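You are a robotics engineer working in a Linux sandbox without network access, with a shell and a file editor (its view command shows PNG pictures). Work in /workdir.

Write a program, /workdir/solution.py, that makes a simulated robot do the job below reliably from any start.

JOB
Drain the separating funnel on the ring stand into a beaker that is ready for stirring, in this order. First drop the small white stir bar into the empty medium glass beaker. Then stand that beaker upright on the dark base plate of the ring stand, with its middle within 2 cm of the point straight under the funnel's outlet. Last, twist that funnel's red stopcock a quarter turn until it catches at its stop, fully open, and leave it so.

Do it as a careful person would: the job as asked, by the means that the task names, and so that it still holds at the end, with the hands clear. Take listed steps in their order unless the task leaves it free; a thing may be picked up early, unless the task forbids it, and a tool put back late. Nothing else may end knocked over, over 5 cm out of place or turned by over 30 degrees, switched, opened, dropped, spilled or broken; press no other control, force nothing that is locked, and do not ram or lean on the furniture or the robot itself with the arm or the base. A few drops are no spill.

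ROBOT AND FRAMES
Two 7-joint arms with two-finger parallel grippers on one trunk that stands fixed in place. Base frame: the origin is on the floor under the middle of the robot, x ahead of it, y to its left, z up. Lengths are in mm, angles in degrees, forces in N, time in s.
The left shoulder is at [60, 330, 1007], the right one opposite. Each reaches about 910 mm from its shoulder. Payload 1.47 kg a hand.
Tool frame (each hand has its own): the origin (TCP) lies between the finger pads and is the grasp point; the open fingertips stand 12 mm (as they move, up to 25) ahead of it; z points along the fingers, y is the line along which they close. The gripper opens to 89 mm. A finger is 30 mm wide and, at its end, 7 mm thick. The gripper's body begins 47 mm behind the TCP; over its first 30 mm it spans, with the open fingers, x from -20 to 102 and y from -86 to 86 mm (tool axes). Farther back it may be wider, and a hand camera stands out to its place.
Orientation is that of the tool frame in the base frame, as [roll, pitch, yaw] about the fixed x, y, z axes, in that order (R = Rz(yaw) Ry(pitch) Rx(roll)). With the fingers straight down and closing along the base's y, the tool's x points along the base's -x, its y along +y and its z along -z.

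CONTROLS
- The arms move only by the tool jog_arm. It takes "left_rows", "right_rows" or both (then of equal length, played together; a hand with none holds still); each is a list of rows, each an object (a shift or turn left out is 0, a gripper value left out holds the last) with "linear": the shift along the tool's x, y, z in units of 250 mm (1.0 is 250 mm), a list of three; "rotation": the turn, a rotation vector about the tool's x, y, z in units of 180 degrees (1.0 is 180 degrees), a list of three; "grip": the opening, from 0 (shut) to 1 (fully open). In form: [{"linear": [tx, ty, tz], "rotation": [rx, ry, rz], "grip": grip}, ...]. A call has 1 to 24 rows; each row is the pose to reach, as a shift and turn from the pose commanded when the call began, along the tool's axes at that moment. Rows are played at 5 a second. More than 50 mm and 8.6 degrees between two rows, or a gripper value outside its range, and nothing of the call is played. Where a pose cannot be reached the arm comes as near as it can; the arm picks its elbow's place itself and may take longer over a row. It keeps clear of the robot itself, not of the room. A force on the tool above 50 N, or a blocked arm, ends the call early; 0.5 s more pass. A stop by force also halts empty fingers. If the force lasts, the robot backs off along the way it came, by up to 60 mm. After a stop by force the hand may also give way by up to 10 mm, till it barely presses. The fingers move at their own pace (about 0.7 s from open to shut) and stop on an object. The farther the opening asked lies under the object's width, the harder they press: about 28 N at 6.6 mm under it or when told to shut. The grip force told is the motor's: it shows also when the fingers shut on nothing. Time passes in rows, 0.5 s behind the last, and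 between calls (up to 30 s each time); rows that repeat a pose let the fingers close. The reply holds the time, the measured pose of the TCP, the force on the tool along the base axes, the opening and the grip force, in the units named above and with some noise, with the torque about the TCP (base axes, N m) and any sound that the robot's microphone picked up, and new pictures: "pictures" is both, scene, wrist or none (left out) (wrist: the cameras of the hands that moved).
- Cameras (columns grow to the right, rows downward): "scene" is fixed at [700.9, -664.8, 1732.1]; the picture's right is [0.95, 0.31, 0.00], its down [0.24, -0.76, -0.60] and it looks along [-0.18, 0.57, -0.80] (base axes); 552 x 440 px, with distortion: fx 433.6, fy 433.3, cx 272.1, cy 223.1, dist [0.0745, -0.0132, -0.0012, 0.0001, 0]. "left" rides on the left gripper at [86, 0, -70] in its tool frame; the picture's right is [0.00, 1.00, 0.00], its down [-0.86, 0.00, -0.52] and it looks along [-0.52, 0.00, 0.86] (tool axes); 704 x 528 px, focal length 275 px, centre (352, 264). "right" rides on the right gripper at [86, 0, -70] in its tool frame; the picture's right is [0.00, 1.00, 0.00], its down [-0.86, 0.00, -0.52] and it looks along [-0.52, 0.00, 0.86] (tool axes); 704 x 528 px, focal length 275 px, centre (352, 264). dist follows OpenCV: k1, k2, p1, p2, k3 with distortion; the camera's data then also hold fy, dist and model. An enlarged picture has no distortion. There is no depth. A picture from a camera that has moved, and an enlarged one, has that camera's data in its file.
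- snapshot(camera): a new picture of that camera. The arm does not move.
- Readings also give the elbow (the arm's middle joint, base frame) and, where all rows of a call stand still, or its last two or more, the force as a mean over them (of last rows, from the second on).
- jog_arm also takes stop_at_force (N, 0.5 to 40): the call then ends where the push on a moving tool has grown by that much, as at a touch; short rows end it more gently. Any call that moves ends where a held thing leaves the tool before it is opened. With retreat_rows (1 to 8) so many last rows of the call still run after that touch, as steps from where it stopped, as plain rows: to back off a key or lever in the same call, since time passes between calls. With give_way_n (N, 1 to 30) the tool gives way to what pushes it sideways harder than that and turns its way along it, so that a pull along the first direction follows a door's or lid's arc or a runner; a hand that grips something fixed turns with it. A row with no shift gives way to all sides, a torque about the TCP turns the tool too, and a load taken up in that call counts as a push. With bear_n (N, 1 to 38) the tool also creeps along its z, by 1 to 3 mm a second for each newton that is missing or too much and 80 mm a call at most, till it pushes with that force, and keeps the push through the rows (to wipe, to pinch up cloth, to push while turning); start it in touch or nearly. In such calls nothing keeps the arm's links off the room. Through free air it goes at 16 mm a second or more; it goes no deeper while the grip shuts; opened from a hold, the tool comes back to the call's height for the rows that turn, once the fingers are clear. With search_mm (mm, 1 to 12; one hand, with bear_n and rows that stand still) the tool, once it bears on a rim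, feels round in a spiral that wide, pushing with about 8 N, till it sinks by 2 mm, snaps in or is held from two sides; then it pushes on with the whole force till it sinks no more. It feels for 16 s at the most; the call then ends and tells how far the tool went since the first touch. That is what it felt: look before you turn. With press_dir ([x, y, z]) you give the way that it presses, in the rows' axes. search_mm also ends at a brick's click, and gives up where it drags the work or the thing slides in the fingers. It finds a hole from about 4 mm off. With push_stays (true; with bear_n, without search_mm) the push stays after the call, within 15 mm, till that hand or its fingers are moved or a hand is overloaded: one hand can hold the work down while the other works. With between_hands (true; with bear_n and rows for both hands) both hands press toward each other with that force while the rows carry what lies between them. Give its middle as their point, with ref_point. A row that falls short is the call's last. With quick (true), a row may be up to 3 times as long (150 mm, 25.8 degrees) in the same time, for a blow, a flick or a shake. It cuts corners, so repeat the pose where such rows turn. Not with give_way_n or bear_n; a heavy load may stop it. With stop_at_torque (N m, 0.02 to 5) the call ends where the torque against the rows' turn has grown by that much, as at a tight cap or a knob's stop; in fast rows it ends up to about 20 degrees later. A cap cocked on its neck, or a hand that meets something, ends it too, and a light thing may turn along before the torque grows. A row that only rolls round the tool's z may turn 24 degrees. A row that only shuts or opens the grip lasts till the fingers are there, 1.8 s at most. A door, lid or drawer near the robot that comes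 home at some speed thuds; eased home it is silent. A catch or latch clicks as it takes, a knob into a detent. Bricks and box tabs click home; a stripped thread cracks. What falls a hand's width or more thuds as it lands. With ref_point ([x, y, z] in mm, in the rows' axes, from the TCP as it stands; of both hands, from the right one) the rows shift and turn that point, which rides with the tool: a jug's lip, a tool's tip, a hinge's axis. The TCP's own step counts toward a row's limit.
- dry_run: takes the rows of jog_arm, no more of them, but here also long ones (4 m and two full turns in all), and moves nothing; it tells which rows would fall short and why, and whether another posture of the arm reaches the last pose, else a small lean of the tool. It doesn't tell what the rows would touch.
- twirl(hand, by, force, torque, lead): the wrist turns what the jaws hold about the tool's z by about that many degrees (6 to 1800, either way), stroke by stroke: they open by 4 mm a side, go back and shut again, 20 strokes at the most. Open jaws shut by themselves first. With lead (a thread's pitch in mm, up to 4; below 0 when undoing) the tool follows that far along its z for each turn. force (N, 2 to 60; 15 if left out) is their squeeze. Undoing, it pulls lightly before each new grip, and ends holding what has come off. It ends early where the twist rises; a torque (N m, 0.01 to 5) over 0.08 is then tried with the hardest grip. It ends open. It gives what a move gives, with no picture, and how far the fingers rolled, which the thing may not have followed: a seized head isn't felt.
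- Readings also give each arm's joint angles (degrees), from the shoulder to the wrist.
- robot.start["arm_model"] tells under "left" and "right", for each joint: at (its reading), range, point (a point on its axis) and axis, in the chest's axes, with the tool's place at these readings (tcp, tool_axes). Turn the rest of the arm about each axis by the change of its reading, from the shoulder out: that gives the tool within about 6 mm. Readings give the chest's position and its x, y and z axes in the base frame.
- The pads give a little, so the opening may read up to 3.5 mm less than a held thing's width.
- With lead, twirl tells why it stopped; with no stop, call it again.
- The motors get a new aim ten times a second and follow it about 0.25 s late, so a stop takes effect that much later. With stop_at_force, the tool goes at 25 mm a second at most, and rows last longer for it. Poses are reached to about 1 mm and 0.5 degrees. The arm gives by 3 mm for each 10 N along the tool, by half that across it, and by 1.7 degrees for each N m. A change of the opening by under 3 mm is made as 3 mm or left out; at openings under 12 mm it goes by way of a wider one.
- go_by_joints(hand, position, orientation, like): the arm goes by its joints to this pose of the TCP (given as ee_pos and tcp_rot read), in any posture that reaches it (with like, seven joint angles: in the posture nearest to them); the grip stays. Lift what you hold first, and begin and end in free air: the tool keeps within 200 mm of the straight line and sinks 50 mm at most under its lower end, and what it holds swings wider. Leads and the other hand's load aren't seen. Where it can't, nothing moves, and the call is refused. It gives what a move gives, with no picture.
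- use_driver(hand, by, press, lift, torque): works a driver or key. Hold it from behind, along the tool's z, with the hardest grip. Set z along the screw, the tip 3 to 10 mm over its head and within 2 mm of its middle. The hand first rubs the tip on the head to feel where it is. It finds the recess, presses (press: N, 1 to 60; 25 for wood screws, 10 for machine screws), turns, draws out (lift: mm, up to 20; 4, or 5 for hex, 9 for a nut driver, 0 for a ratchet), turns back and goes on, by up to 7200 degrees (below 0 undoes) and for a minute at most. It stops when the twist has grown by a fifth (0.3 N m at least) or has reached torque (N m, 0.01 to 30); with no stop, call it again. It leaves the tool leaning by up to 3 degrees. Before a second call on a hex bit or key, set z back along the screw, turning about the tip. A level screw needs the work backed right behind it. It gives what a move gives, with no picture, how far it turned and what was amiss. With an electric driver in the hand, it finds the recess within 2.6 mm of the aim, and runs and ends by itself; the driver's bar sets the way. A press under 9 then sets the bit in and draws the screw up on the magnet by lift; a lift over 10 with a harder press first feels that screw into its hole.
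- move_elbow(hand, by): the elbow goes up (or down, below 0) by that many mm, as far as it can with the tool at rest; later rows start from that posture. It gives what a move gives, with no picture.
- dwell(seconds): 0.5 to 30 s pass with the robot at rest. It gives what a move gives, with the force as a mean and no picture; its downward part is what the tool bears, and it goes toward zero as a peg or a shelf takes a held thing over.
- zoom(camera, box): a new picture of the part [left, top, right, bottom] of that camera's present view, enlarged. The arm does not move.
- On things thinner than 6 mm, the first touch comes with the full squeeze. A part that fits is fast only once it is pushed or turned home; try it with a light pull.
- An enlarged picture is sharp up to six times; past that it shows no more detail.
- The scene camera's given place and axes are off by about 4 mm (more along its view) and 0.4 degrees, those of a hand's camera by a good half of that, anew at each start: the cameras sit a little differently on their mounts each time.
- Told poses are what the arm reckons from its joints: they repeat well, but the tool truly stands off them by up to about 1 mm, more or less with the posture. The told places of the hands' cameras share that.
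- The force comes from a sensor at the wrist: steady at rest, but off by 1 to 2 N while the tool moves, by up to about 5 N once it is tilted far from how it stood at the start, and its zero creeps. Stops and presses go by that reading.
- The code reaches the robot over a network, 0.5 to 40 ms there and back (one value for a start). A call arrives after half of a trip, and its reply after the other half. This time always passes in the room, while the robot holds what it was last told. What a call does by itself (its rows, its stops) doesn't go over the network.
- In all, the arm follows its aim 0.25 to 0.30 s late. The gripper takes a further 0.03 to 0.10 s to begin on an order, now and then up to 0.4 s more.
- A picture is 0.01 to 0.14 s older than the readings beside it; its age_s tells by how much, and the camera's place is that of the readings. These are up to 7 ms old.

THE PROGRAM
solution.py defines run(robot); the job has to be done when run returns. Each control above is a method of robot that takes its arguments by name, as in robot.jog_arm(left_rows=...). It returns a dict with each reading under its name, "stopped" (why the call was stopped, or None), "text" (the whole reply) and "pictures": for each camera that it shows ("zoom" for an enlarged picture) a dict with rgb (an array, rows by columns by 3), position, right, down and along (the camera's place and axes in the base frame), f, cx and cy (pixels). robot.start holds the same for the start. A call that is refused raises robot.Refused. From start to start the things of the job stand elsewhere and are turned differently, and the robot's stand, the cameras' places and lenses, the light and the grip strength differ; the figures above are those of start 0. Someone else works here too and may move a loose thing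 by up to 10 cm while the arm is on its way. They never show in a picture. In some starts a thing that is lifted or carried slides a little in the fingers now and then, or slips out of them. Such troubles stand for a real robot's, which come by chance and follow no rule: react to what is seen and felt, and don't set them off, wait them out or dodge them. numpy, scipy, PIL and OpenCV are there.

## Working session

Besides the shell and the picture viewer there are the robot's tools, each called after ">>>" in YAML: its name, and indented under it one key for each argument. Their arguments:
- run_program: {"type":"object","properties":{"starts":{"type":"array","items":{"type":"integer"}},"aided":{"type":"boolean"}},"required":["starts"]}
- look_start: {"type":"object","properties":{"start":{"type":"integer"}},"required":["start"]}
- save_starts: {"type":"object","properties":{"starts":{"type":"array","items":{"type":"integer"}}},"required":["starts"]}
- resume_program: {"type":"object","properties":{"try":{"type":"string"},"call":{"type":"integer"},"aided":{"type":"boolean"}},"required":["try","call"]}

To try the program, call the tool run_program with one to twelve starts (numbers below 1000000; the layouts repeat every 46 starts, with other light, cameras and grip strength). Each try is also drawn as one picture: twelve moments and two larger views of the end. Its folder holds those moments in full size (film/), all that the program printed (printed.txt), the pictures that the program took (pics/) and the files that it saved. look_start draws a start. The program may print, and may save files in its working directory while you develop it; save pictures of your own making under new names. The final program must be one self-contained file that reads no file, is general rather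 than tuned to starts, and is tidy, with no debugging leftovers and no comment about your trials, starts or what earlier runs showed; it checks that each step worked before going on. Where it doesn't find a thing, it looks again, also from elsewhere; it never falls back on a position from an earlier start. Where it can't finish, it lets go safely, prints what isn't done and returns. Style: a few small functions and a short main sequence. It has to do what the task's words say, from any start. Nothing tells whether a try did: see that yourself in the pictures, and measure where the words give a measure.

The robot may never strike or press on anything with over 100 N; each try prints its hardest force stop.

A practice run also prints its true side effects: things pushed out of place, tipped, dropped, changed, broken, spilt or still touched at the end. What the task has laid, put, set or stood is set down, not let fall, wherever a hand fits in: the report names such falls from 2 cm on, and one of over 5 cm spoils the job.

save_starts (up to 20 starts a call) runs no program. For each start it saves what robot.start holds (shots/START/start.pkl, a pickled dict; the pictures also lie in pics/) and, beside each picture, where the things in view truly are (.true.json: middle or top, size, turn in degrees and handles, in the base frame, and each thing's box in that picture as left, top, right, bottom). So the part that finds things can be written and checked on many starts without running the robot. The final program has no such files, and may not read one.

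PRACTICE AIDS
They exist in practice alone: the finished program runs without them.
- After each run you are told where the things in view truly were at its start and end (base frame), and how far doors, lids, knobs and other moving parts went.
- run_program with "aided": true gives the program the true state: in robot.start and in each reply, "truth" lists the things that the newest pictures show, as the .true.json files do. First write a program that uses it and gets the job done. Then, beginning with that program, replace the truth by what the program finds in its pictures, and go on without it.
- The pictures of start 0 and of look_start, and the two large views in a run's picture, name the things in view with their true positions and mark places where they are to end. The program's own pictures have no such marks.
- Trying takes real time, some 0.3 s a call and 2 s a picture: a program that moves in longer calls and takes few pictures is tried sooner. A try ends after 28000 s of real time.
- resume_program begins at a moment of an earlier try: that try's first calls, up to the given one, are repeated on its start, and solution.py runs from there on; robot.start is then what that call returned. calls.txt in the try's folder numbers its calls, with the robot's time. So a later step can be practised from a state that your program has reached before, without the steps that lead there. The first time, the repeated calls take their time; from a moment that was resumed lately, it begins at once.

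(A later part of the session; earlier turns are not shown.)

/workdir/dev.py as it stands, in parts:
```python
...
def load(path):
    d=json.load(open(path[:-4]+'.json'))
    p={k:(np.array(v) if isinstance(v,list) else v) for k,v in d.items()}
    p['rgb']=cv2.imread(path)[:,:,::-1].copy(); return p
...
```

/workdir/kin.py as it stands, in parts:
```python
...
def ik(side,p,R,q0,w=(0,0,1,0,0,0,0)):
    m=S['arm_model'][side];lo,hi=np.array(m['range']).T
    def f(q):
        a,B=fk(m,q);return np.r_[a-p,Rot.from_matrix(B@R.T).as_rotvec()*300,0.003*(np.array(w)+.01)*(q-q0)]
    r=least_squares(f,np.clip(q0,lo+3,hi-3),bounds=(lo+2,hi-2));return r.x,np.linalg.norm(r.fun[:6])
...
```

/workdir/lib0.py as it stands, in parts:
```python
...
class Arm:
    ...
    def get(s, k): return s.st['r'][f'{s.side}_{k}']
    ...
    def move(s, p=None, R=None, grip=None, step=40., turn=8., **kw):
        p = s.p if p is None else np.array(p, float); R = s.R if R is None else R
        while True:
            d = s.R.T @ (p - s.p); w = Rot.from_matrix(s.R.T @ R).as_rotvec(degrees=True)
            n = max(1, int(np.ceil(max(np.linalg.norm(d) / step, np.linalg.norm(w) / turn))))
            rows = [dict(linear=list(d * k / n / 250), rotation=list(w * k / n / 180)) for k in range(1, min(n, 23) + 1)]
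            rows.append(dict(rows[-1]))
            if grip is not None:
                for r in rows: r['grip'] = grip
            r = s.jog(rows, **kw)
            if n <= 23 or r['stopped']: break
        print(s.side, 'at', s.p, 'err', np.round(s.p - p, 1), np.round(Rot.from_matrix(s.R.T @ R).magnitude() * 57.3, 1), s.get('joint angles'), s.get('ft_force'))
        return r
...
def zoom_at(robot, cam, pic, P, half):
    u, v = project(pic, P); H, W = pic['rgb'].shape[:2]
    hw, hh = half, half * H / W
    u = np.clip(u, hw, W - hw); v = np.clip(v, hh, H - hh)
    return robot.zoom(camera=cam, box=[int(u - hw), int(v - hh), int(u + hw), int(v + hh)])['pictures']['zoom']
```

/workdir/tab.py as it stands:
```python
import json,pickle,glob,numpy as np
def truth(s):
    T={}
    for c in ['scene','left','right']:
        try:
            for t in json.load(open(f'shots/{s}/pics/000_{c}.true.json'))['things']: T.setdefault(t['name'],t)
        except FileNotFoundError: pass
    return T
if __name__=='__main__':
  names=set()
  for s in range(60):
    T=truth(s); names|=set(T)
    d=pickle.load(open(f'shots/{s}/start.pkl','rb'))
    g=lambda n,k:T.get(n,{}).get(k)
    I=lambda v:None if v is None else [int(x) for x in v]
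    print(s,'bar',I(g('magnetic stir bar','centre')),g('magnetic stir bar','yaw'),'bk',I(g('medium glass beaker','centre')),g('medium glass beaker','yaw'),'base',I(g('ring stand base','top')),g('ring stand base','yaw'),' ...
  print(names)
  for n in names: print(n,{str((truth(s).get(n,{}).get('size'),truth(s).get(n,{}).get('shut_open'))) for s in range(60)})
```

```bash
cd /workdir; d=$(ls -d runs/*_start0 | tail -1); grep -v '^left at' $d/printed.txt; grep '^left at' $d/printed.txt | head -6;  grep '^left at' $d/printed.txt | tail -2
```

```text
STOPPED stopped in row 12 (left hand): the force on the tool changed by as much as was asked; the commanded pose now lies on the row's line, as far along as the tool got
PROBE 640 130 0 [640.3 130.3 924.6] [-0.1, 0.0, 0.2] 0.0
STOPPED stopped in row 12 (left hand): the force on the tool changed by as much as was asked; the commanded pose now lies on the row's line, as far along as the tool got
PROBE 640 130 0.1 [640.1 130.2 925.6] [-0.4, 0.2, 0.4] 10.1
STOPPED stopped in row 12 (left hand): the force on the tool changed by as much as was asked; the commanded pose now lies on the row's line, as far along as the tool got
PROBE 640 130 0.25 [640.2 129.7 925.6] [-0.5, 0.1, 0.3] 22.0
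STOPPED stopped in row 13 (left hand): the force on the tool changed by as much as was asked; the commanded pose now lies on the row's line, as far along as the tool got
PROBE 640 130 0.5 [640.7 129.9 923.9] [-0.4, -0.2, 0.5] 44.8
STOPPED stopped in row 12 (left hand): the force on the tool changed by as much as was asked; the commanded pose now lies on the row's line, as far along as the tool got
PROBE 640 130 0.8 [640.3 130.  918.8] [-0.4, 0.1, 0.6] 70.9
STOPPED stopped in row 15 (left hand): the force on the tool changed by as much as was asked; the commanded pose now lies on the row's line, as far along as the tool got
PROBE 640 130 1 [640.9 130.  914. ] [-0.4, -0.3, 0.7] 88.7
STOPPED stopped in row 14 (left hand): the force on the tool changed by as much as was asked; the commanded pose now lies on the row's line, as far along as the tool got
PROBE 612 130 0 [611.8 130.5 924.8] [-0.6, -0.4, 0.0] 0.0
STOPPED stopped in row 14 (left hand): the force on the tool changed by as much as was asked; the commanded pose now lies on the row's line, as far along as the tool got
PROBE 608 130 0 [607.6 130.  924.8] [-0.5, 0.5, 0.1] 0.0
STOPPED stopped in row 14 (left hand): the force on the tool changed by as much as was asked; the commanded pose now lies on the row's line, as far along as the tool got
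PROBE 606 130 0 [605.9 130.2 924.6] [-0.5, -0.1, -0.1] 0.0
STOPPED stopped in row 10 (left hand): the force on the tool changed by as much as was asked; the commanded pose now lies on the row's line, as far along as the tool got
PROBE 604 130 0 [604.2 130.2 930. ] [-0.8, -0.2, 0.0] 0.0
STOPPED stopped in row 10 (left hand): the force on the tool changed by as much as was asked; the commanded pose now lies on the row's line, as far along as the tool got
PROBE 602 130 0 [602.4 130.3 930. ] [-0.3, -0.4, 0.3] 0.0
STOPPED stopped in row 10 (left hand): the force on the tool changed by as much as was asked; the commanded pose now lies on the row's line, as far along as the tool got
PROBE 600 130 0 [600.6 130.  930. ] [-0.5, -0.1, 0.1] 0.0
STOPPED stopped in row 9 (left hand): the force on the tool changed by as much as was asked; the commanded pose now lies on the row's line, as far along as the tool got
PROBE 595 130 0 [595.8 129.8 930.2] [-0.4, 0.4, 0.1] 0.0
STOPPED stopped in row 9 (left hand): the force on the tool changed by as much as was asked; the commanded pose now lies on the row's line, as far along as the tool got
PROBE 570 130 0 [570.2 130.2 930.2] [-0.4, -0.2, 0.3] 0.0
time: 93.0
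left_ee_pos: [569.7, 129.4, 940.1]
left_tcp_rot: [-179.8, -0.1, 0.2]
left_ft_force: [-0.3, 0.1, 0.0]
left_ft_torque: [-0.01, -0.04, 0.0]
left_gripper_width: 0.0
left_finger_force: 22.5
left_joint angles: [11.9, 16.3, 10.9, 101.0, -3.6, 63.0, 24.1]
left_elbow: [187.1, 292.8, 1274.0]
right_ee_pos: [334.1, -205.1, 1265.5]
right_tcp_rot: [180.0, 0.0, 179.9]
right_ft_force: [0.1, 0.0, 0.0]
right_ft_torque: [0.0, 0.0, 0.0]
right_gripper_width: 88.7
right_finger_force: 0.1
right_joint angles: [69.8, -25.0, -26.9, 85.7, -12.3, 116.3, -140.4]
right_elbow: [54.0, -415.2, 1292.0]
left joints allow a turn about the tool's z of: [230.0, -160.0]
chest position: [0.0, 0.1, 1007.0]
chest axes: [[1.0, 0.0, 0.0], [0.0, 1.0, 0.0], [0.0, 0.0, 1.0]]
left at [ 479.7  200.7 1149.9] err [-0.3  0.7 -0.1] 0.1 [13.5, -5.4, 3.4, 92.7, 0.2, 92.7, -163.0] [-0.4, 0.0, 0.2]
left at [ 480.2  199.3 1150.1] err [ 0.2 -0.7  0.1] 0.3 [10.6, -5.1, 6.2, 92.4, 0.5, 92.9, -83.5] [-0.5, 0.1, -0.2]
left at [ 479.9  200.2 1149.8] err [-0.1  0.2 -0.2] 0.3 [6.6, -5.5, 9.6, 92.9, 1.2, 92.5, 16.3] [-0.4, 0.0, 0.1]
left at [ 640.7  130.5 1000. ] err [0.7 0.5 0. ] 0.1 [11.4, 29.0, 10.8, 72.8, -5.3, 78.6, 21.8] [-0.1, 0.3, 0.2]
left at [639.8 131.3 938. ] err [-0.2  1.3  0. ] 0.4 [11.1, 29.7, 10.4, 81.9, -5.5, 68.9, 22.6] [-0.3, 0.0, -0.2]
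left at [640.3 130.4 924.6] err [ 0.3  0.4 16.6] 0.0 [11.2, 30.4, 10.3, 83.1, -5.6, 67.0, 22.7] [-0.5, 0.1, 0.8]
left at [640.4 130.1 999.5] err [ 0.4  0.1 -0.5] 0.1 [12.2, 29.0, 9.8, 72.8, -5.0, 78.6, 22.0] [-0.3, -0.1, 0.0]
left at [ 620.2  170.6 1130.3] err [0.2 0.6 0.3] 0.4 [10.2, 2.1, 8.4, 96.4, -9.2, 58.0, 21.5] [-0.5, -0.6, 0.3]
```

```bash
cd /workdir; mkdir -p src; cat > src/a_head.py <<'E'
"""Drain a separating funnel into a beaker with a stir bar in it.

The right hand brings the beaker within the left hand's reach, the left hand lowers the stir
bar into it, and the right hand stands it under the funnel and opens the stopcock.
Lengths are in mm and angles in degrees.
"""
import cv2
import numpy as np
from scipy.spatial.transform import Rotation

UP = np.array([0., 0., 1.])
COUNTER = 900.                          # height of the worktop
PLATE_TOP, COCK_HEIGHT = 12., 184.      # base plate and stopcock axis, over the worktop
HANDLE_AHEAD, HANDLE_LENGTH = 20., 34.  # stopcock handle: before the funnel's axis, and its length
BEAKER_RADIUS, BEAKER_HEIGHT = 34.5, 94.
BAR_LENGTH, BAR_RADIUS = 30., 4.5
FULL_OPENING = 89.
LANE = -108.                            # x of the free strip along the counter's front, from the funnel
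CARRY = 26.                             # lift that clears the base plate and passes under the outlet

# Rounded boxes (low corner, high corner, rounding), from the counter under the funnel's outlet.
OBSTACLES = np.array([
    [-200, -900, 0, -150, 900, 6, 0],   # raised edge of the counter
    [-80, -70, 0, 140, 70, 12, 0],      # base plate
    [0, 0, 134, 0, 0, 184, 5],          # stem
    [-10, 0, 184, 10, 0, 225, 22],      # stopcock and cone
    [0, 0, 275, 0, 0, 345, 47],         # bulb
    [0, 0, 265, 115, 0, 265, 15],       # ring
    [115, 0, 0, 115, 0, 500, 8],        # rod
    [90, -300, 0, 90, -300, 130, 52],   # dispenser bottle
    [90, -300, 130, 90, -300, 280, 28],  # its head
    [-10, -300, 200, 90, -300, 200, 20],  # its spout
], float)
CLOTH = np.array([-113, 208, 0, 135, 455, 2, 0], float)

# Balls (centre in the tool frame, radius) that cover a gripper's body, camera and wrist.
HAND_BALLS = np.array([
    [0, 26, -72, 28], [0, -26, -72, 28], [0, 14, -115, 36], [0, -14, -115, 36], [-36, 0, -107, 30],
    [88, 0, -72, 20], [55, 0, -100, 12], [0, 0, -160, 41], [0, 0, -205, 45], [0, 0, -250, 46],
], float)


class GiveUp(Exception):
    """A step cannot be finished."""


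# ---------------------------------------------------------------- geometry

def heading(yaw):
    return np.array([np.cos(np.radians(yaw)), np.sin(np.radians(yaw)), 0.])


def bearing(vector):
    return np.degrees(np.arctan2(vector[1], vector[0]))


def span(a, b):
    """Distance seen from above."""
    return np.hypot(a[0] - b[0], a[1] - b[1])


def at_height(point, height):
    return np.array([point[0], point[1], COUNTER + height])


def tool_axes(yaw, tilt, roll=0.):
    """Fingers `tilt` from straight down toward `yaw`; camera behind (roll 0) or ahead (roll 180)."""
    return Rotation.from_euler("ZYZ", [yaw, 180 - tilt, roll], degrees=True).as_matrix()


def finger_reach(opening):
    """How far the fingertips stand ahead of the TCP."""
    return np.interp(opening, [22, 45, 71, 89], [25.2, 23.8, 18.8, 13.5])


def hand_balls(opening):
    """Balls that cover the whole hand at this opening."""
    tip, half = finger_reach(opening), opening / 2
    corners = [[x, s * y, tip - back, 0] for s in (1, -1) for x in (-15, 0, 15)
               for y, back in ((half, 0), (half + 7, 0), (half + 9, 12), (half + 13, 35))]
    knuckles = [[0, s * (half / 2 + 42), tip - 75, 20] for s in (1, -1)]
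    return np.vstack([corners, knuckles, HAND_BALLS])


def clearance(position, axes, balls, boxes):
    """Gap between each of the hand's balls and the nearest box."""
    centres = (position + balls[:, :3] @ axes.T)[:, None]
    outside = np.maximum(boxes[:, :3] - centres, centres - boxes[:, 3:6])
    gaps = np.linalg.norm(np.maximum(outside, 0), axis=2) + np.minimum(outside[..., :2].max(axis=2), 0) * (outside[..., 2] < 0)
    return (gaps - boxes[:, 6]).min(axis=1) - balls[:, 3]


def placed(boxes, origin):
    return np.atleast_2d(boxes) + np.r_[origin, origin, 0]


# ---------------------------------------------------------------- the arms

class Hand:
    """One arm with its gripper and camera."""

    STRETCH = 638.      # shoulder to wrist, a little short of straight

    def __init__(self, robot, side):
        self.robot, self.side, self.reply = robot, side, robot.start
        self.shoulder = np.add(robot.start["chest position"], robot.start["arm_model"][side]["point"][0])

    def read(self, name):
        return self.reply[f"{self.side}_{name}"]

    @property
    def position(self):
        return np.array(self.read("ee_pos"))

    @property
    def axes(self):
        return Rotation.from_euler("xyz", self.read("tcp_rot"), degrees=True).as_matrix()

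    @property
    def opening(self):
        return self.read("gripper_width")

    def reaches(self, position, axes):
        to_flange = position - 247 * axes[:, 2] - self.shoulder
        along = to_flange @ axes[:, 2]
        across = np.linalg.norm(to_flange - along * axes[:, 2])
        return np.hypot(along, across - 76) <= self.STRETCH

    def play(self, rows, **options):
        """Play rows; tell whether they ran to their end."""
        self.reply = self.robot.jog_arm(**{f"{self.side}_rows": rows}, **options)
        LOG(self, rows, options)
        return not self.reply["stopped"]

    def move(self, position, axes=None, step=40., opening=None, **options):
        """Go straight to a pose, `step` mm a row at most; tell whether nothing stopped it."""
        axes = self.axes if axes is None else axes
        grip = {} if opening is None else {"grip": opening / FULL_OPENING}
        while True:
            shift = self.axes.T @ (position - self.position)
            turn = Rotation.from_matrix(self.axes.T @ axes).as_rotvec(degrees=True)
            count = int(max(np.linalg.norm(shift) / step, np.linalg.norm(turn) / 8)) + 2
            parts = np.minimum((np.arange(count)[:24] + .5) / (count - 1), 1)
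            rows = [{"linear": (part * shift / 250).tolist(), "rotation": (part * turn / 180).tolist(), **grip}
                    for part in parts]
            if not self.play(rows, **options):
                return False
            if count <= 24:
                return True

    def touch(self, shift, force=3., step=1.4):
        """Creep along `shift`; tell whether something was touched."""
        return not self.move(self.position + shift, step=step, stop_at_force=force)

    def grip(self, opening):
        self.play([{"grip": opening / FULL_OPENING}])
        return self.opening

    def look(self):
        self.reply = self.robot.snapshot(camera=self.side)
        return KEEP(self.reply, self.reply["pictures"][self.side])

    def zoom(self, view, point, radius):
        """Enlarge the part of `view` that shows `radius` mm round a point."""
        height, width = view["rgb"].shape[:2]
        distance = max((point - view["position"]) @ view["along"], 1)
        half = np.array([width / height, 1]) * np.clip(view["f"] * radius / distance, height / 12, height / 2)
        middle = np.clip(project(view, point), half, (width, height) - half)
        box = np.r_[middle - half, middle + half].round().astype(int).tolist()
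        reply = self.robot.zoom(camera=self.side, box=box)
        return KEEP(reply, reply["pictures"]["zoom"])


E
cat > src/b_aided.py <<'E'
def project(view, points):
    """Pixels (column, row) of points in the base frame."""
    offset = points - view["position"]
    depth = np.maximum(offset @ view["along"], 1)
    return np.stack([view["cx"] + view["f"] * (offset @ view["right"]) / depth,
                     view["cy"] + view["f"] * (offset @ view["down"]) / depth], axis=-1)

TRUTH = {}
SEEN = []
TAG = ['']
def KEEP(reply, view):
    import pickle
    for t in reply.get('truth') or []: TRUTH[t['name']] = t
    SEEN.append(dict(tag=TAG[0], truth=reply.get('truth'), time=reply.get('time'), **{k: v for k, v in view.items() if k != 'rgb'}))
    pickle.dump(SEEN, open('seen.pkl', 'wb'))
    return view

def LOG(hand, rows, options):
    r = hand.reply
    print(f"  t={r['time']:.1f} {hand.side[0]} n={len(rows)} p={hand.read('ee_pos')} q={[round(a) for a in hand.read('joint angles')]} F={hand.read('ft_force')} T={hand.read('ft_torque')} w={hand.opening} {hand.read('finger_force')}", (r['stopped'] or '')[:150], [l for l in r['text'].split('\n') if 'sound' in l or 'hear' in l] or '')

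def true(name): return np.array(TRUTH[name]['centre'])

def find_stand(left, right):
    TAG[0] = 'stand'
    for hand, y in ((left, 200), (right, -200)):
        hand.move(np.array([400., y, 1230]), tool_axes(0, 40), opening=FULL_OPENING)
    for hand in (left, right):
        v = hand.look()
        hand.zoom(v, true('ring stand stopcock'), 40)
    return at_height(TRUTH['ring stand stopcock']['pivot'], 0)

def survey_beaker(right, stand):
    TAG[0] = 'beaker_survey'
    for y in (-340, -180):
        right.move(stand + [-170, y, 250], tool_axes(-15, 20))
        v = right.look()
    return spot_beaker(right, true('medium glass beaker'), v)

def spot_beaker(hand, near, v=None):
    TAG[0] = 'beaker_spot'
    v = v or hand.look()
    hand.zoom(v, at_height(near, 55), 85)
    return true('medium glass beaker') - 47 * UP

def survey_bar(left, stand):
    TAG[0] = 'bar_survey'
    left.move(stand + [-130, 210, 230], tool_axes(0, 25, 180))
    v = left.look()
    if 'magnetic stir bar' not in TRUTH: KEEP(left.robot.snapshot(camera='scene'), {})
    return spot_bar(left, true('magnetic stir bar'), v)

def spot_bar(left, near, v=None):
    TAG[0] = 'bar_spot'
    v = v or left.look()
    left.zoom(v, near, 45)
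    return true('magnetic stir bar'), TRUTH['magnetic stir bar']['yaw']

def bar_in_beaker(hand, beaker):
    TAG[0] = 'bar_in'
    v = hand.look()
    hand.zoom(v, beaker, 55)
    return span(true('magnetic stir bar'), beaker) < 30

def spot_handle(hand, near):
    TAG[0] = 'handle'
    v = hand.look()
    hand.zoom(v, near, 30)
    return np.array(TRUTH['ring stand stopcock']['handles'][0])


E
cat > src/c_job.py <<'E'
# ---------------------------------------------------------------- the beaker

def beaker_grasp(right, stand, beaker):
    """Pose that takes the beaker by its sides, the hand low enough to pass under the funnel."""
    boxes, balls = placed(OBSTACLES, stand), hand_balls(FULL_OPENING)
    options = []
    for turn in range(-45, 20, 5):
        axes = tool_axes(bearing(beaker - right.shoulder) + turn, 55)
        position = beaker + 66 * UP - 9 * axes[:, 2]
        if right.reaches(position, axes):
            room = min(clearance(position + shift, axes, balls, boxes[2:]).min()
                       for shift in (0, CARRY * UP, beaker_standoff(axes)))
            options.append((abs(turn + 20) + 3 * max(20 - room, 0), room, position, axes))
    if not options or min(options, key=lambda option: option[0])[1] < 3:
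        raise GiveUp("the beaker cannot be reached")
    return min(options, key=lambda option: option[0])[2:]


def beaker_standoff(axes):
    """Shift from the grasp to where the hand waits and looks."""
    return -95 * heading(bearing(axes[:, 2])) + 100 * UP


def take_beaker(right, stand, beaker):
    """Grip the beaker; return where it stood."""
    for _ in range(4):
        position, axes = beaker_grasp(right, stand, beaker)
        right.move(position + beaker_standoff(axes), axes, opening=FULL_OPENING)
        expected, beaker = beaker, spot_beaker(right, beaker)
        if span(beaker, expected) > 12:
            continue
        position, axes = beaker_grasp(right, stand, beaker)
        right.move(position - 70 * axes[:, 2], axes)
        if right.move(position, axes, step=5, stop_at_force=5) and 60 < right.grip(0) < 76:
            return beaker
        let_go_of_beaker(right)
    raise GiveUp("the beaker could not be gripped")


def let_go_of_beaker(right):
    right.grip(FULL_OPENING)
    position, axes = right.position, right.axes
    right.move(position - 70 * axes[:, 2], step=15)
    right.move(position + beaker_standoff(axes))


def carry_beaker(right, stand, beaker, goal):
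    """Take the beaker, carry it low by way of the lane and set it down; return where it then stands."""
    beaker = take_beaker(right, stand, beaker)
    hold = right.axes.T @ (beaker - right.position)
    lane = stand[0] + LANE
    held = True
    for x, y in (beaker[:2], (lane, beaker[1]), (lane, goal[1]), goal[:2]):
        foot = at_height((x, y), CARRY)
        axes = tool_axes(bearing(foot - right.shoulder) - 20, 55)
        held = held and right.move(foot - axes @ hold, axes, step=15) and right.opening > 60
    if held:
        right.touch((goal[2] - foot[2] - 8) * UP, force=4)
    beaker = at_height(right.position + right.axes @ hold, goal[2] - COUNTER)
    let_go_of_beaker(right)
    return spot_beaker(right, beaker)


def stand_beaker(right, stand, beaker, goal, tolerance):
    for _ in range(5):
        beaker = carry_beaker(right, stand, beaker, goal)
        if span(beaker, goal) <= tolerance:
            return beaker
    raise GiveUp("the beaker could not be set down where it belongs")


# ---------------------------------------------------------------- the stir bar

def drop_pose(left, beaker):
    """Steepest tool axes with which the left hand gets over the beaker."""
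    for tilt in range(0, 45, 3):
        axes = tool_axes(bearing(beaker - left.shoulder), tilt, 180)
        if left.reaches(beaker + (BEAKER_HEIGHT + 20) * UP - 25 * axes[:, 2], axes):
            return axes, tilt
    return None, 90


def meeting_place(left, stand, beaker, bar):
    """Where on the counter the beaker should wait for the bar."""
    places = [beaker] + [stand + [LANE, y, 0] for y in (-200, -160, -115, 120, 160)]
    def cost(place):
        crowded = max(130 - span(place, bar), 0) + 2 * max(150 - span(place, stand), 0) + 2 * max(150 - span(place, stand + [0, -300, 0]), 0)
        return max(drop_pose(left, place)[1], 15) + crowded + span(place, beaker) / 40
    return min(places, key=cost)


def bar_grasp(left, stand, beaker, bar, bar_yaw):
    """Best pinch of the bar: position, axes, opening, and whether it is square enough for the beaker."""
    boxes = np.vstack([placed(OBSTACLES, stand), placed([0, 0, 0, 0, 0, 80, 38], beaker)])
    cloth = placed(CLOTH, stand)
    if clearance(bar, np.eye(3), np.zeros((1, 4)), cloth)[0] > 8:
        boxes = np.vstack([boxes, cloth])
    outward = bearing(bar - left.shoulder)
    best = None
    for skew in range(0, 360, 10):
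        yaw = outward + (bar_yaw + skew - outward + 180) % 360 - 180
        if abs(yaw - outward) > 110:
            continue
        across = abs(np.sin(np.radians(skew)))
        opening = 2 * BAR_RADIUS + (BAR_LENGTH - 2 * BAR_RADIUS) * across + 13
        balls = hand_balls(opening)
        misfit = min(skew % 90, -skew % 90)
        for tilt in (0, 8, 15, 22, 30, 37, 44, 50):
            axes = tool_axes(yaw, tilt, 180)
            for aside in (0, -4, 4, -8, 8) if tilt < 10 else (0,):
                lowest = at_height(bar, 0) + aside * heading(yaw)
                toe = np.array([-np.interp(tilt, [0, 15, 40], [0, 6, 13]), 0, finger_reach(opening)])
                position = at_height(lowest - axes @ toe, 1 - (axes @ [-15, 0, toe[2]])[2])
                hover = position - 45 * axes[:, 2]
                if not (left.reaches(position, axes) and left.reaches(hover, axes)):
                    continue
                gaps = np.minimum(clearance(position, axes, balls, boxes), clearance(hover, axes, balls, boxes))
                fingers, body = gaps[balls[:, 3] == 0].min(), gaps[balls[:, 3] > 0].min()
                square = skew % 180 == 0 and tilt <= 15 and abs(aside) <= 4
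                cost = (40 * (not square) + 1.5 * misfit + 8 * across + .5 * tilt + abs(aside) + abs(yaw - outward) / 20
                        + 20 * max(4 - fingers, 0) + 4 * max(18 - body, 0))
                if fingers > 0 and body > 3 and (best is None or cost < best[0]):
                    best = cost, position, axes, opening, square
    if best is None:
        raise GiveUp("the stir bar cannot be reached")
    print('bar grasp', bar - stand, bar_yaw, 'cost', round(best[0], 1), 'yaw', round(bearing(best[2][:, 0])), 'tilt', round(np.degrees(np.arccos(-best[2][2, 2]))), best[3:])
    return best[1:]


def take_bar(left, stand, beaker, bar, bar_yaw):
    """Pinch the bar and lift it a little. Return None if it isn't held, else whether it is held squarely."""
    for _ in range(3):
        position, axes, opening, square = bar_grasp(left, stand, beaker, bar, bar_yaw)
        hover = position - 45 * axes[:, 2]
        left.move(hover, axes, opening=opening)
        expected = bar
        bar, bar_yaw = spot_bar(left, bar)
        if span(bar, expected) < 8:
            break
    position, axes, opening, square = bar_grasp(left, stand, beaker, bar, bar_yaw)
    left.move(position - 45 * axes[:, 2], axes, opening=opening)
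    left.move(position + 9 * UP, axes, step=15)
    left.touch(-13 * UP)
    left.move(left.position + 1 * UP)
    left.grip(0)
    left.move(left.position - 25 * axes[:, 2], step=8)
    if left.opening < 4:
        return None
    return square and left.opening < 12


def fetch_bar(left, stand, beaker):
    """Lay the pinched bar down where it can be gripped squarely."""
    place = stand + [-85, 135, 0]
    position, axes = left.position, left.axes
    tip = axes @ [0, 0, 25]
    left.move(at_height(place - tip, position[2] - COUNTER), step=15)
    left.touch(-35 * UP)
    left.grip(left.opening + 14)
    left.move(left.position - 45 * axes[:, 2], step=10)


def lower_bar_into(left, stand, beaker):
    axes, tilt = drop_pose(left, beaker)
    tip = 25 * axes[:, 2]
    side = np.sign(left.position[1] - beaker[1])
    sideways = tool_axes(-60, 10, 180)
    lane = stand[0] + LANE
    left.move(at_height((lane, left.position[1]), 55), step=20)
    left.move(at_height((lane, left.position[1]), 55), sideways, step=20)
    left.move(at_height((lane, beaker[1] + side * 170), 55), sideways, step=20)
    left.move(at_height((lane, beaker[1] + side * 130), 140), sideways, step=20)
    left.move(beaker + (BEAKER_HEIGHT + 20) * UP - tip, axes, step=20)
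    beaker = spot_beaker(left, beaker)
    depth = np.interp(tilt, [12, 30], [48, 24])
    mouth = beaker + BEAKER_HEIGHT * UP - depth / 2 * np.tan(np.radians(tilt)) * heading(bearing(axes[:, 0]))
    left.move(mouth - 15 * axes[:, 2] - tip)
    left.touch((15 + depth) * axes[:, 2], step=4)
    left.grip(17)
    left.move(mouth - 25 * axes[:, 2] - tip, step=15)
    return bar_in_beaker(left, beaker)


def put_bar_in(left, stand, beaker, bar, bar_yaw):
    for _ in range(6):
        square = take_bar(left, stand, beaker, bar, bar_yaw)
        if square:
            if lower_bar_into(left, stand, beaker):
                return
        elif square is not None:
            fetch_bar(left, stand, beaker)
        bar, bar_yaw = survey_bar(left, stand)
    raise GiveUp("the stir bar could not be put into the beaker")


# ---------------------------------------------------------------- the stopcock

def open_stopcock(right, stand, beaker):
    handle = stand + [-HANDLE_AHEAD, 0, COCK_HEIGHT]
    right.move(handle + [-150, -40, 20], tool_axes(0, 75))
    right.move(handle + [-110, 0, 0], tool_axes(0, 90))
    spot_handle(right, handle)
    right.move(handle + [-110, 0, 0], tool_axes(0, 90, 90), opening=22)
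    handle = spot_handle(right, handle)
    spot_beaker(right, beaker)
    right.move(handle + [-45, 0, 0])
    right.touch(np.array([23., 0, 0]), step=3)
    spot_beaker(right, beaker)
    right.grip(0)
    for k in range(8):
        right.play([{"rotation": [0, 0, a / 180]} for a in (2.5, 5, 7.5, 10)], stop_at_torque=.5)
    for k in range(7):
        if not right.play([{"rotation": [0, 0, a / 180]} for a in (1, 2, 3)], stop_at_torque=.4): break
        if abs(right.read('ft_torque')[0]) > .6: break
    right.grip(22)
    right.move(right.position + [-60, 0, 0], step=10)
    spot_handle(right, handle)
    spot_beaker(right, beaker)


def run(robot):
    left, right = Hand(robot, "left"), Hand(robot, "right")
    stand = find_stand(left, right)
    for yaw in (60, 170):
        left.move(stand + [-280, 230, 260], tool_axes(yaw, 0))
    beaker = survey_beaker(right, stand)
    bar, bar_yaw = survey_bar(left, stand)
    place = meeting_place(left, stand, beaker, bar)
    print('meeting', place - stand, drop_pose(left, place)[1])
    if place is not beaker:
        beaker = stand_beaker(right, stand, beaker, place, 15)
    right.move(stand + [-230, -330, 220], tool_axes(-15, 45))
    put_bar_in(left, stand, beaker, bar, bar_yaw)
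    left.move(stand + [-220, 0, 200])
    left.move(stand + [-230, 330, 230], tool_axes(0, 10, 180))
    beaker = stand_beaker(right, stand, beaker, stand + PLATE_TOP * UP, 10)
    open_stopcock(right, stand, beaker)
E
cat src/a_head.py src/b_aided.py src/c_job.py > solution.py
python3 -c "
from solution import *
import lib0,pickle,time
from tab import truth
print(np.abs(tool_axes(20,30,40)-lib0.tool_axes(20,30,40)).max())
class R: pass
for s in range(46):
    r=R(); r.start=pickle.load(open(f'shots/{s}/start.pkl','rb')); T=truth(s)
    L,Rr=Hand(r,'left'),Hand(r,'right')
    stand=at_height(T['ring stand base']['top'],0); bk=at_height(T['medium glass beaker']['centre'],0); bar=np.array(T['magnetic stir bar']['centre'])
    p=meeting_place(L,stand,bk,bar); print(s,'meet',(p-stand)[:2],p is bk,drop_pose(L,p)[1],round(bearing(beaker_grasp(Rr,stand,bk)[1][:,2])-bearing(bk-Rr.shoulder)),end=' ')
    t=time.time()
    try: bar_grasp(L,stand,p,bar,T['magnetic stir bar']['yaw'])
    except GiveUp as e: print(e)
print(time.time()-t)
"
```

```text
1.6653345369377348e-16
0 meet [-108. -115.] False 18 -20 bar grasp [-137.   77.    4.] -82.0 cost 61.8 yaw 8 tilt 8 (np.float64(43.0), False)
1 meet [-108. -160.] False 12 -20 bar grasp [-63. 189.   4.] 135.0 cost 60.1 yaw -45 tilt 37 (np.float64(22.0), False)
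2 meet [-108. -160.] False 12 -20 bar grasp [-106.  187.    4.] 94.0 cost 3.6 yaw -86 tilt 0 (np.float64(22.0), True)
3 meet [-108. -115.] False 12 -20 bar grasp [-22.  98.   4.] -152.0 cost 36.0 yaw 28 tilt 15 (np.float64(22.0), True)
4 meet [-108. -160.] False 12 -20 bar grasp [ 69. 105.   4.] 129.0 cost 53.0 yaw -51 tilt 22 (np.float64(22.0), False)
5 meet [-108. -160.] False 12 -20 bar grasp [-118.  114.    4.] -42.0 cost 1.4 yaw -42 tilt 0 (np.float64(22.0), True)
6 meet [-108. -115.] False 21 -20 bar grasp [-133.   59.    4.] -27.0 cost 48.6 yaw -27 tilt 8 (np.float64(22.0), True)
7 meet [-108. -115.] False 12 -20 bar grasp [-124.   98.    4.] -139.0 cost 7.1 yaw 41 tilt 0 (np.float64(22.0), True)
8 meet [-108.  120.] False 3 -20 bar grasp [-139.  345.    4.] -76.0 cost 77.9 yaw 4 tilt 30 (np.float64(42.68096281325637), False)
9 meet [-108. -115.] False 12 -20 bar grasp [-122.  176.    4.] -110.0 cost 4.2 yaw 70 tilt 0 (np.float64(22.0), True)
10 meet [-108. -115.] False 12 -20 bar grasp [-72. 182.   4.] -28.0 cost 4.8 yaw -28 tilt 0 (np.float64(22.0), True)
11 meet [-108.  120.] False 3 -20 bar grasp [106. 163.   4.] -130.0 cost 74.5 yaw -40 tilt 50 (np.float64(43.0), False)
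12 meet [-108. -160.] False 12 -20 bar grasp [-36. 137.   4.] -41.0 cost 1.5 yaw -41 tilt 0 (np.float64(22.0), True)
13 meet [-108. -160.] False 12 -20 bar grasp [-131.  198.    4.] -68.0 cost 64.4 yaw 22 tilt 30 (np.float64(43.0), False)
14 meet [-108. -115.] False 12 -20 /workdir/solution.py:370: RuntimeWarning: invalid value encountered in arccos
  print('bar grasp', bar - stand, bar_yaw, 'cost', round(best[0], 1), 'yaw', round(bearing(best[2][:, 0])), 'tilt', round(np.degrees(np.arccos(-best[2][2, 2]))), best[3:])
Traceback (most recent call last):
  File "<string>", line 13, in <module>
    try: bar_grasp(L,stand,p,bar,T['magnetic stir bar']['yaw'])
         ~~~~~~~~~^^^^^^^^^^^^^^^^^^^^^^^^^^^^^^^^^^^^^^^^^^^^^
  File "/workdir/solution.py", line 370, in bar_grasp
    print('bar grasp', bar - stand, bar_yaw, 'cost', round(best[0], 1), 'yaw', round(bearing(best[2][:, 0])), 'tilt', round(np.degrees(np.arccos(-best[2][2, 2]))), best[3:])
                                                                                                                      ~~~~~^^^^^^^^^^^^^^^^^^^^^^^^^^^^^^^^^^^^^^^
ValueError: cannot convert float NaN to integer
```

```bash
cd /workdir; sed -i 's/np.arccos(-best\[2\]\[2, 2\])/np.arccos(min(1, -best[2][2, 2]))/' src/c_job.py; cat src/a_head.py src/b_aided.py src/c_job.py > solution.py
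```

```text
(no output)
```

>>> run_program:
  starts: [5]
  aided: true

```text
start 5: the program crashed; ended at 4 s after 6 calls; force stops 0; side effects: none; picture: runs/007_start5/film.png
truly, at the start (base frame, mm): magnetic stir bar middle [622.0, 184.0, 904.0], turned -42.0 degrees; medium glass beaker middle [695.0, -131.0, 947.0], turned -167.0 degrees; ring stand base top [740.0, 70.0, 912.0], turned -90.0 degrees; ring stand stopcock middle [734.0, 70.0, 1084.0], turned to 0.0 degrees (shut 0.0, open 90.0); separating funnel middle [740.0, 70.0, 1161.0], turned 0.0 degrees
truly, at the end (base frame, mm): magnetic stir bar middle [622.0, 184.0, 904.0], turned -42.0 degrees; medium glass beaker middle [695.0, -131.0, 947.0], turned -167.0 degrees; ring stand base top [740.0, 70.0, 912.0], turned -90.0 degrees; ring stand stopcock middle [734.0, 70.0, 1084.0], turned to 0.0 degrees (shut 0.0, open 90.0); separating funnel middle [740.0, 70.0, 1161.0], turned 0.0 degrees; dispenser piston middle [830.0, -230.0, 1166.0], slid to -0.0 (shut 0.0, open 30.0); dispenser head middle [790.0, -230.0, 1022.0], turned -90.0 degrees
truly, parts that move: ring stand stopcock turns from 0 (shut) to 90 (open) degrees: 0 at the start, 0 to 0 on the way, 0 at the end; dispenser piston slides from 0 (shut) to 30 (open) mm: -0 at the start, -0 to -0 on the way, -0 at the end
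  t=2.0 l n=7 p=[399.9, 200.4, 1230.7] q=[54, -46, -11, 125, -37, 72, -133] F=[0.6, -0.3, -0.4] T=[0.0, -0.03, 0.05] w=88.9 0.1  
  t=3.8 r n=6 p=[399.9, -199.8, 1229.8] q=[63, -47, -15, 124, -42, 76, -128] F=[-0.1, 0.1, 1.0] T=[-0.01, 0.03, -0.03] w=88.9 0.0  
Traceback (most recent call last):
  File "solution.py", line 469, in run
    left.move(stand + [-280, 230, 260], tool_axes(yaw, 0))
    ~~~~~~~~~^^^^^^^^^^^^^^^^^^^^^^^^^^^^^^^^^^^^^^^^^^^^^
  File "solution.py", line 140, in move
    shift = self.axes.T @ (position - self.position)
            ^^^^^^^^^
  File "solution.py", line 117, in axes
    return Rotation.from_euler("xyz", self.read("tcp_rot"), degrees=True).as_matrix()
                                      ~~~~~~~~~^^^^^^^^^^^
  File "solution.py", line 109, in read
    return self.reply[f"{self.side}_{name}"]
           ~~~~~~~~~~^^^^^^^^^^^^^^^^^^^^^^^
KeyError: 'left_tcp_rot'
```

```bash
cd /workdir; d=$(ls -d runs/*_start5 | tail -1); cat $d/printed.txt | cut -c1-260
```

```text
  t=2.0 l n=7 p=[399.9, 200.4, 1230.7] q=[54, -46, -11, 125, -37, 72, -133] F=[0.6, -0.3, -0.4] T=[0.0, -0.03, 0.05] w=88.9 0.1  
  t=3.8 r n=6 p=[399.9, -199.8, 1229.8] q=[63, -47, -15, 124, -42, 76, -128] F=[-0.1, 0.1, 1.0] T=[-0.01, 0.03, -0.03] w=88.9 0.0  
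Traceback (most recent call last):
  File "solution.py", line 469, in run
    left.move(stand + [-280, 230, 260], tool_axes(yaw, 0))
    ~~~~~~~~~^^^^^^^^^^^^^^^^^^^^^^^^^^^^^^^^^^^^^^^^^^^^^
  File "solution.py", line 140, in move
    shift = self.axes.T @ (position - self.position)
            ^^^^^^^^^
  File "solution.py", line 117, in axes
    return Rotation.from_euler("xyz", self.read("tcp_rot"), degrees=True).as_matrix()
                                      ~~~~~~~~~^^^^^^^^^^^
  File "solution.py", line 109, in read
    return self.reply[f"{self.side}_{name}"]
           ~~~~~~~~~~^^^^^^^^^^^^^^^^^^^^^^^
KeyError: 'left_tcp_rot'
```

```bash
cd /workdir; python3 - <<'E'
s=open('src/a_head.py').read()
s=s.replace('''        self.reply = self.robot.snapshot(camera=self.side)
        return KEEP(self.reply, self.reply["pictures"][self.side])''','''        reply = self.robot.snapshot(camera=self.side)
        return KEEP(reply, reply["pictures"][self.side])''')
open('src/a_head.py','w').write(s)
E
cat src/a_head.py src/b_aided.py src/c_job.py > solution.py
```

```text
(no output)
```

>>> run_program:
  starts: [5]
  aided: true

```text
start 5: the program ran to its end; ended at 144 s after 121 calls; force stops 0; side effects: none; picture: runs/008_start5/film.png
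truly, at the start (base frame, mm): magnetic stir bar middle [622.0, 184.0, 904.0], turned -42.0 degrees; medium glass beaker middle [695.0, -131.0, 947.0], turned -167.0 degrees; ring stand base top [740.0, 70.0, 912.0], turned -90.0 degrees; ring stand stopcock middle [734.0, 70.0, 1084.0], turned to 0.0 degrees (shut 0.0, open 90.0); separating funnel middle [740.0, 70.0, 1161.0], turned 0.0 degrees
truly, at the end (base frame, mm): magnetic stir bar middle [751.0, 62.0, 920.0], turned -38.0 degrees; medium glass beaker middle [740.0, 71.0, 959.0], turned -163.0 degrees; ring stand base top [740.0, 70.0, 912.0], turned -90.0 degrees; ring stand stopcock middle [735.0, 70.0, 1086.0], turned to 90.0 degrees (shut 0.0, open 90.0); separating funnel middle [740.0, 70.0, 1163.0], turned 0.0 degrees; ring stand middle [770.0, 70.0, 1150.0], turned -90.0 degrees; glass cloth middle [752.0, 398.0, 901.0], its own corners [[621.0, 515.0, 903.0], [633.0, 276.0, 901.0], [875.0, 286.0, 902.0], [863.0, 525.0, 901.0]], 100% lying open; dispenser head middle [790.0, -230.0, 1022.0], turned -90.0 degrees; dispenser piston middle [830.0, -230.0, 1166.0], slid to -0.0 (shut 0.0, open 30.0); dye bottle middle [830.0, -230.0, 992.0], turned -90.0 degrees; green storage box lid middle [1050.0, -85.0, 1028.0], turned -90.0 degrees
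truly, parts that move: ring stand stopcock turns from 0 (shut) to 90 (open) degrees: 0 at the start, 0 to 90 on the way, 90 at the end; dispenser piston slides from 0 (shut) to 30 (open) mm: -0 at the start, -0 to -0 on the way, -0 at the end
8, -114, 54, -44] F=[-0.2, 0.6, 0.6] T=[0.03, 0.06, -0.13] w=88.9 0.0  
  t=120.9 r n=13 p=[610.0, 69.1, 1083.9] q=[62, 17, -15, 108, -116, 55, 45] F=[-0.1, 0.3, 0.8] T=[0.03, 0.07, -0.09] w=21.4 0.0  
  t=122.2 r n=3 p=[675.5, 70.6, 1084.7] q=[56, 26, -16, 96, -116, 47, 45] F=[0.0, 0.8, 1.2] T=[0.04, 0.13, -0.16] w=21.4 0.1  
  t=124.5 r n=9 p=[698.8, 70.1, 1084.5] q=[54, 30, -16, 91, -116, 45, 44] F=[-0.3, 0.5, 0.7] T=[0.03, 0.05, -0.13] w=21.4 0.1  
  t=125.5 r n=1 p=[696.3, 70.6, 1084.2] q=[54, 29, -16, 92, -116, 45, 44] F=[-3.3, -0.4, 1.0] T=[0.06, 0.08, -0.16] w=5.9 26.7  
  t=126.9 r n=4 p=[696.4, 70.6, 1084.4] q=[53, 29, -15, 92, -117, 45, 54] F=[-4.6, -0.8, 1.3] T=[0.02, 0.05, -0.27] w=5.9 28.0  
  t=128.3 r n=4 p=[696.6, 70.6, 1084.7] q=[54, 29, -16, 91, -116, 45, 64] F=[-4.2, -0.7, 1.4] T=[0.01, 0.13, -0.17] w=5.9 27.2  
  t=129.6 r n=4 p=[696.9, 70.6, 1084.8] q=[53, 29, -15, 92, -116, 45, 74] F=[-2.4, 0.6, 1.3] T=[0.01, -0.13, 0.28] w=5.9 27.2  
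  t=131.0 r n=4 p=[697.0, 70.6, 1084.8] q=[52, 29, -14, 92, -117, 46, 84] F=[-2.8, 2.2, 2.5] T=[0.01, 0.15, -0.22] w=5.9 27.2  
  t=132.3 r n=4 p=[697.1, 70.5, 1084.9] q=[51, 29, -13, 92, -118, 46, 94] F=[-2.7, 1.8, 2.5] T=[0.01, 0.06, -0.19] w=5.9 27.2  
  t=133.7 r n=4 p=[697.2, 70.4, 1085.0] q=[50, 29, -12, 92, -118, 46, 104] F=[-2.9, 1.6, 2.5] T=[0.02, -0.08, -0.12] w=5.9 27.0  
  t=135.1 r n=4 p=[697.2, 70.4, 1085.1] q=[49, 29, -10, 92, -118, 47, 114] F=[-3.8, 0.7, 2.1] T=[0.01, -0.11, -0.16] w=5.9 27.3  
  t=136.4 r n=4 p=[697.3, 70.3, 1085.1] q=[48, 29, -9, 92, -118, 47, 124] F=[-3.4, 0.2, 2.0] T=[0.03, -0.13, -0.13] w=5.9 27.1  
  t=137.6 r n=3 p=[697.4, 70.3, 1085.2] q=[48, 29, -9, 92, -119, 47, 126] F=[-3.4, 0.6, 2.1] T=[0.02, -0.01, -0.14] w=5.9 27.5  
  t=138.8 r n=3 p=[697.4, 70.3, 1085.2] q=[48, 29, -8, 92, -119, 47, 130] F=[-3.8, 0.6, 2.0] T=[0.02, -0.03, -0.12] w=5.9 27.3  
  t=139.9 r n=3 p=[697.6, 70.4, 1085.2] q=[48, 29, -8, 92, -119, 48, 132] F=[-3.8, 0.3, 1.7] T=[0.01, -0.21, -0.11] w=5.9 27.1  
  t=141.2 r n=3 p=[697.7, 70.4, 1085.2] q=[48, 29, -8, 92, -119, 48, 134] F=[-0.5, 1.4, 1.4] T=[-0.09, 0.13, -0.08] w=5.9 27.0 stopped in row 3 (right hand): the torque grew by the amount asked; the commanded pose is now the measured one 
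  t=142.2 r n=1 p=[697.7, 70.3, 1085.2] q=[48, 29, -8, 92, -119, 48, 134] F=[-0.1, 0.5, 0.8] T=[0.03, 0.06, -0.11] w=21.8 0.0  
  t=144.1 r n=7 p=[637.5, 69.8, 1085.3] q=[52, 20, -6, 104, -118, 54, 135] F=[-0.2, 0.7, 0.9] T=[0.03, 0.09, -0.14] w=21.8 0.1
```

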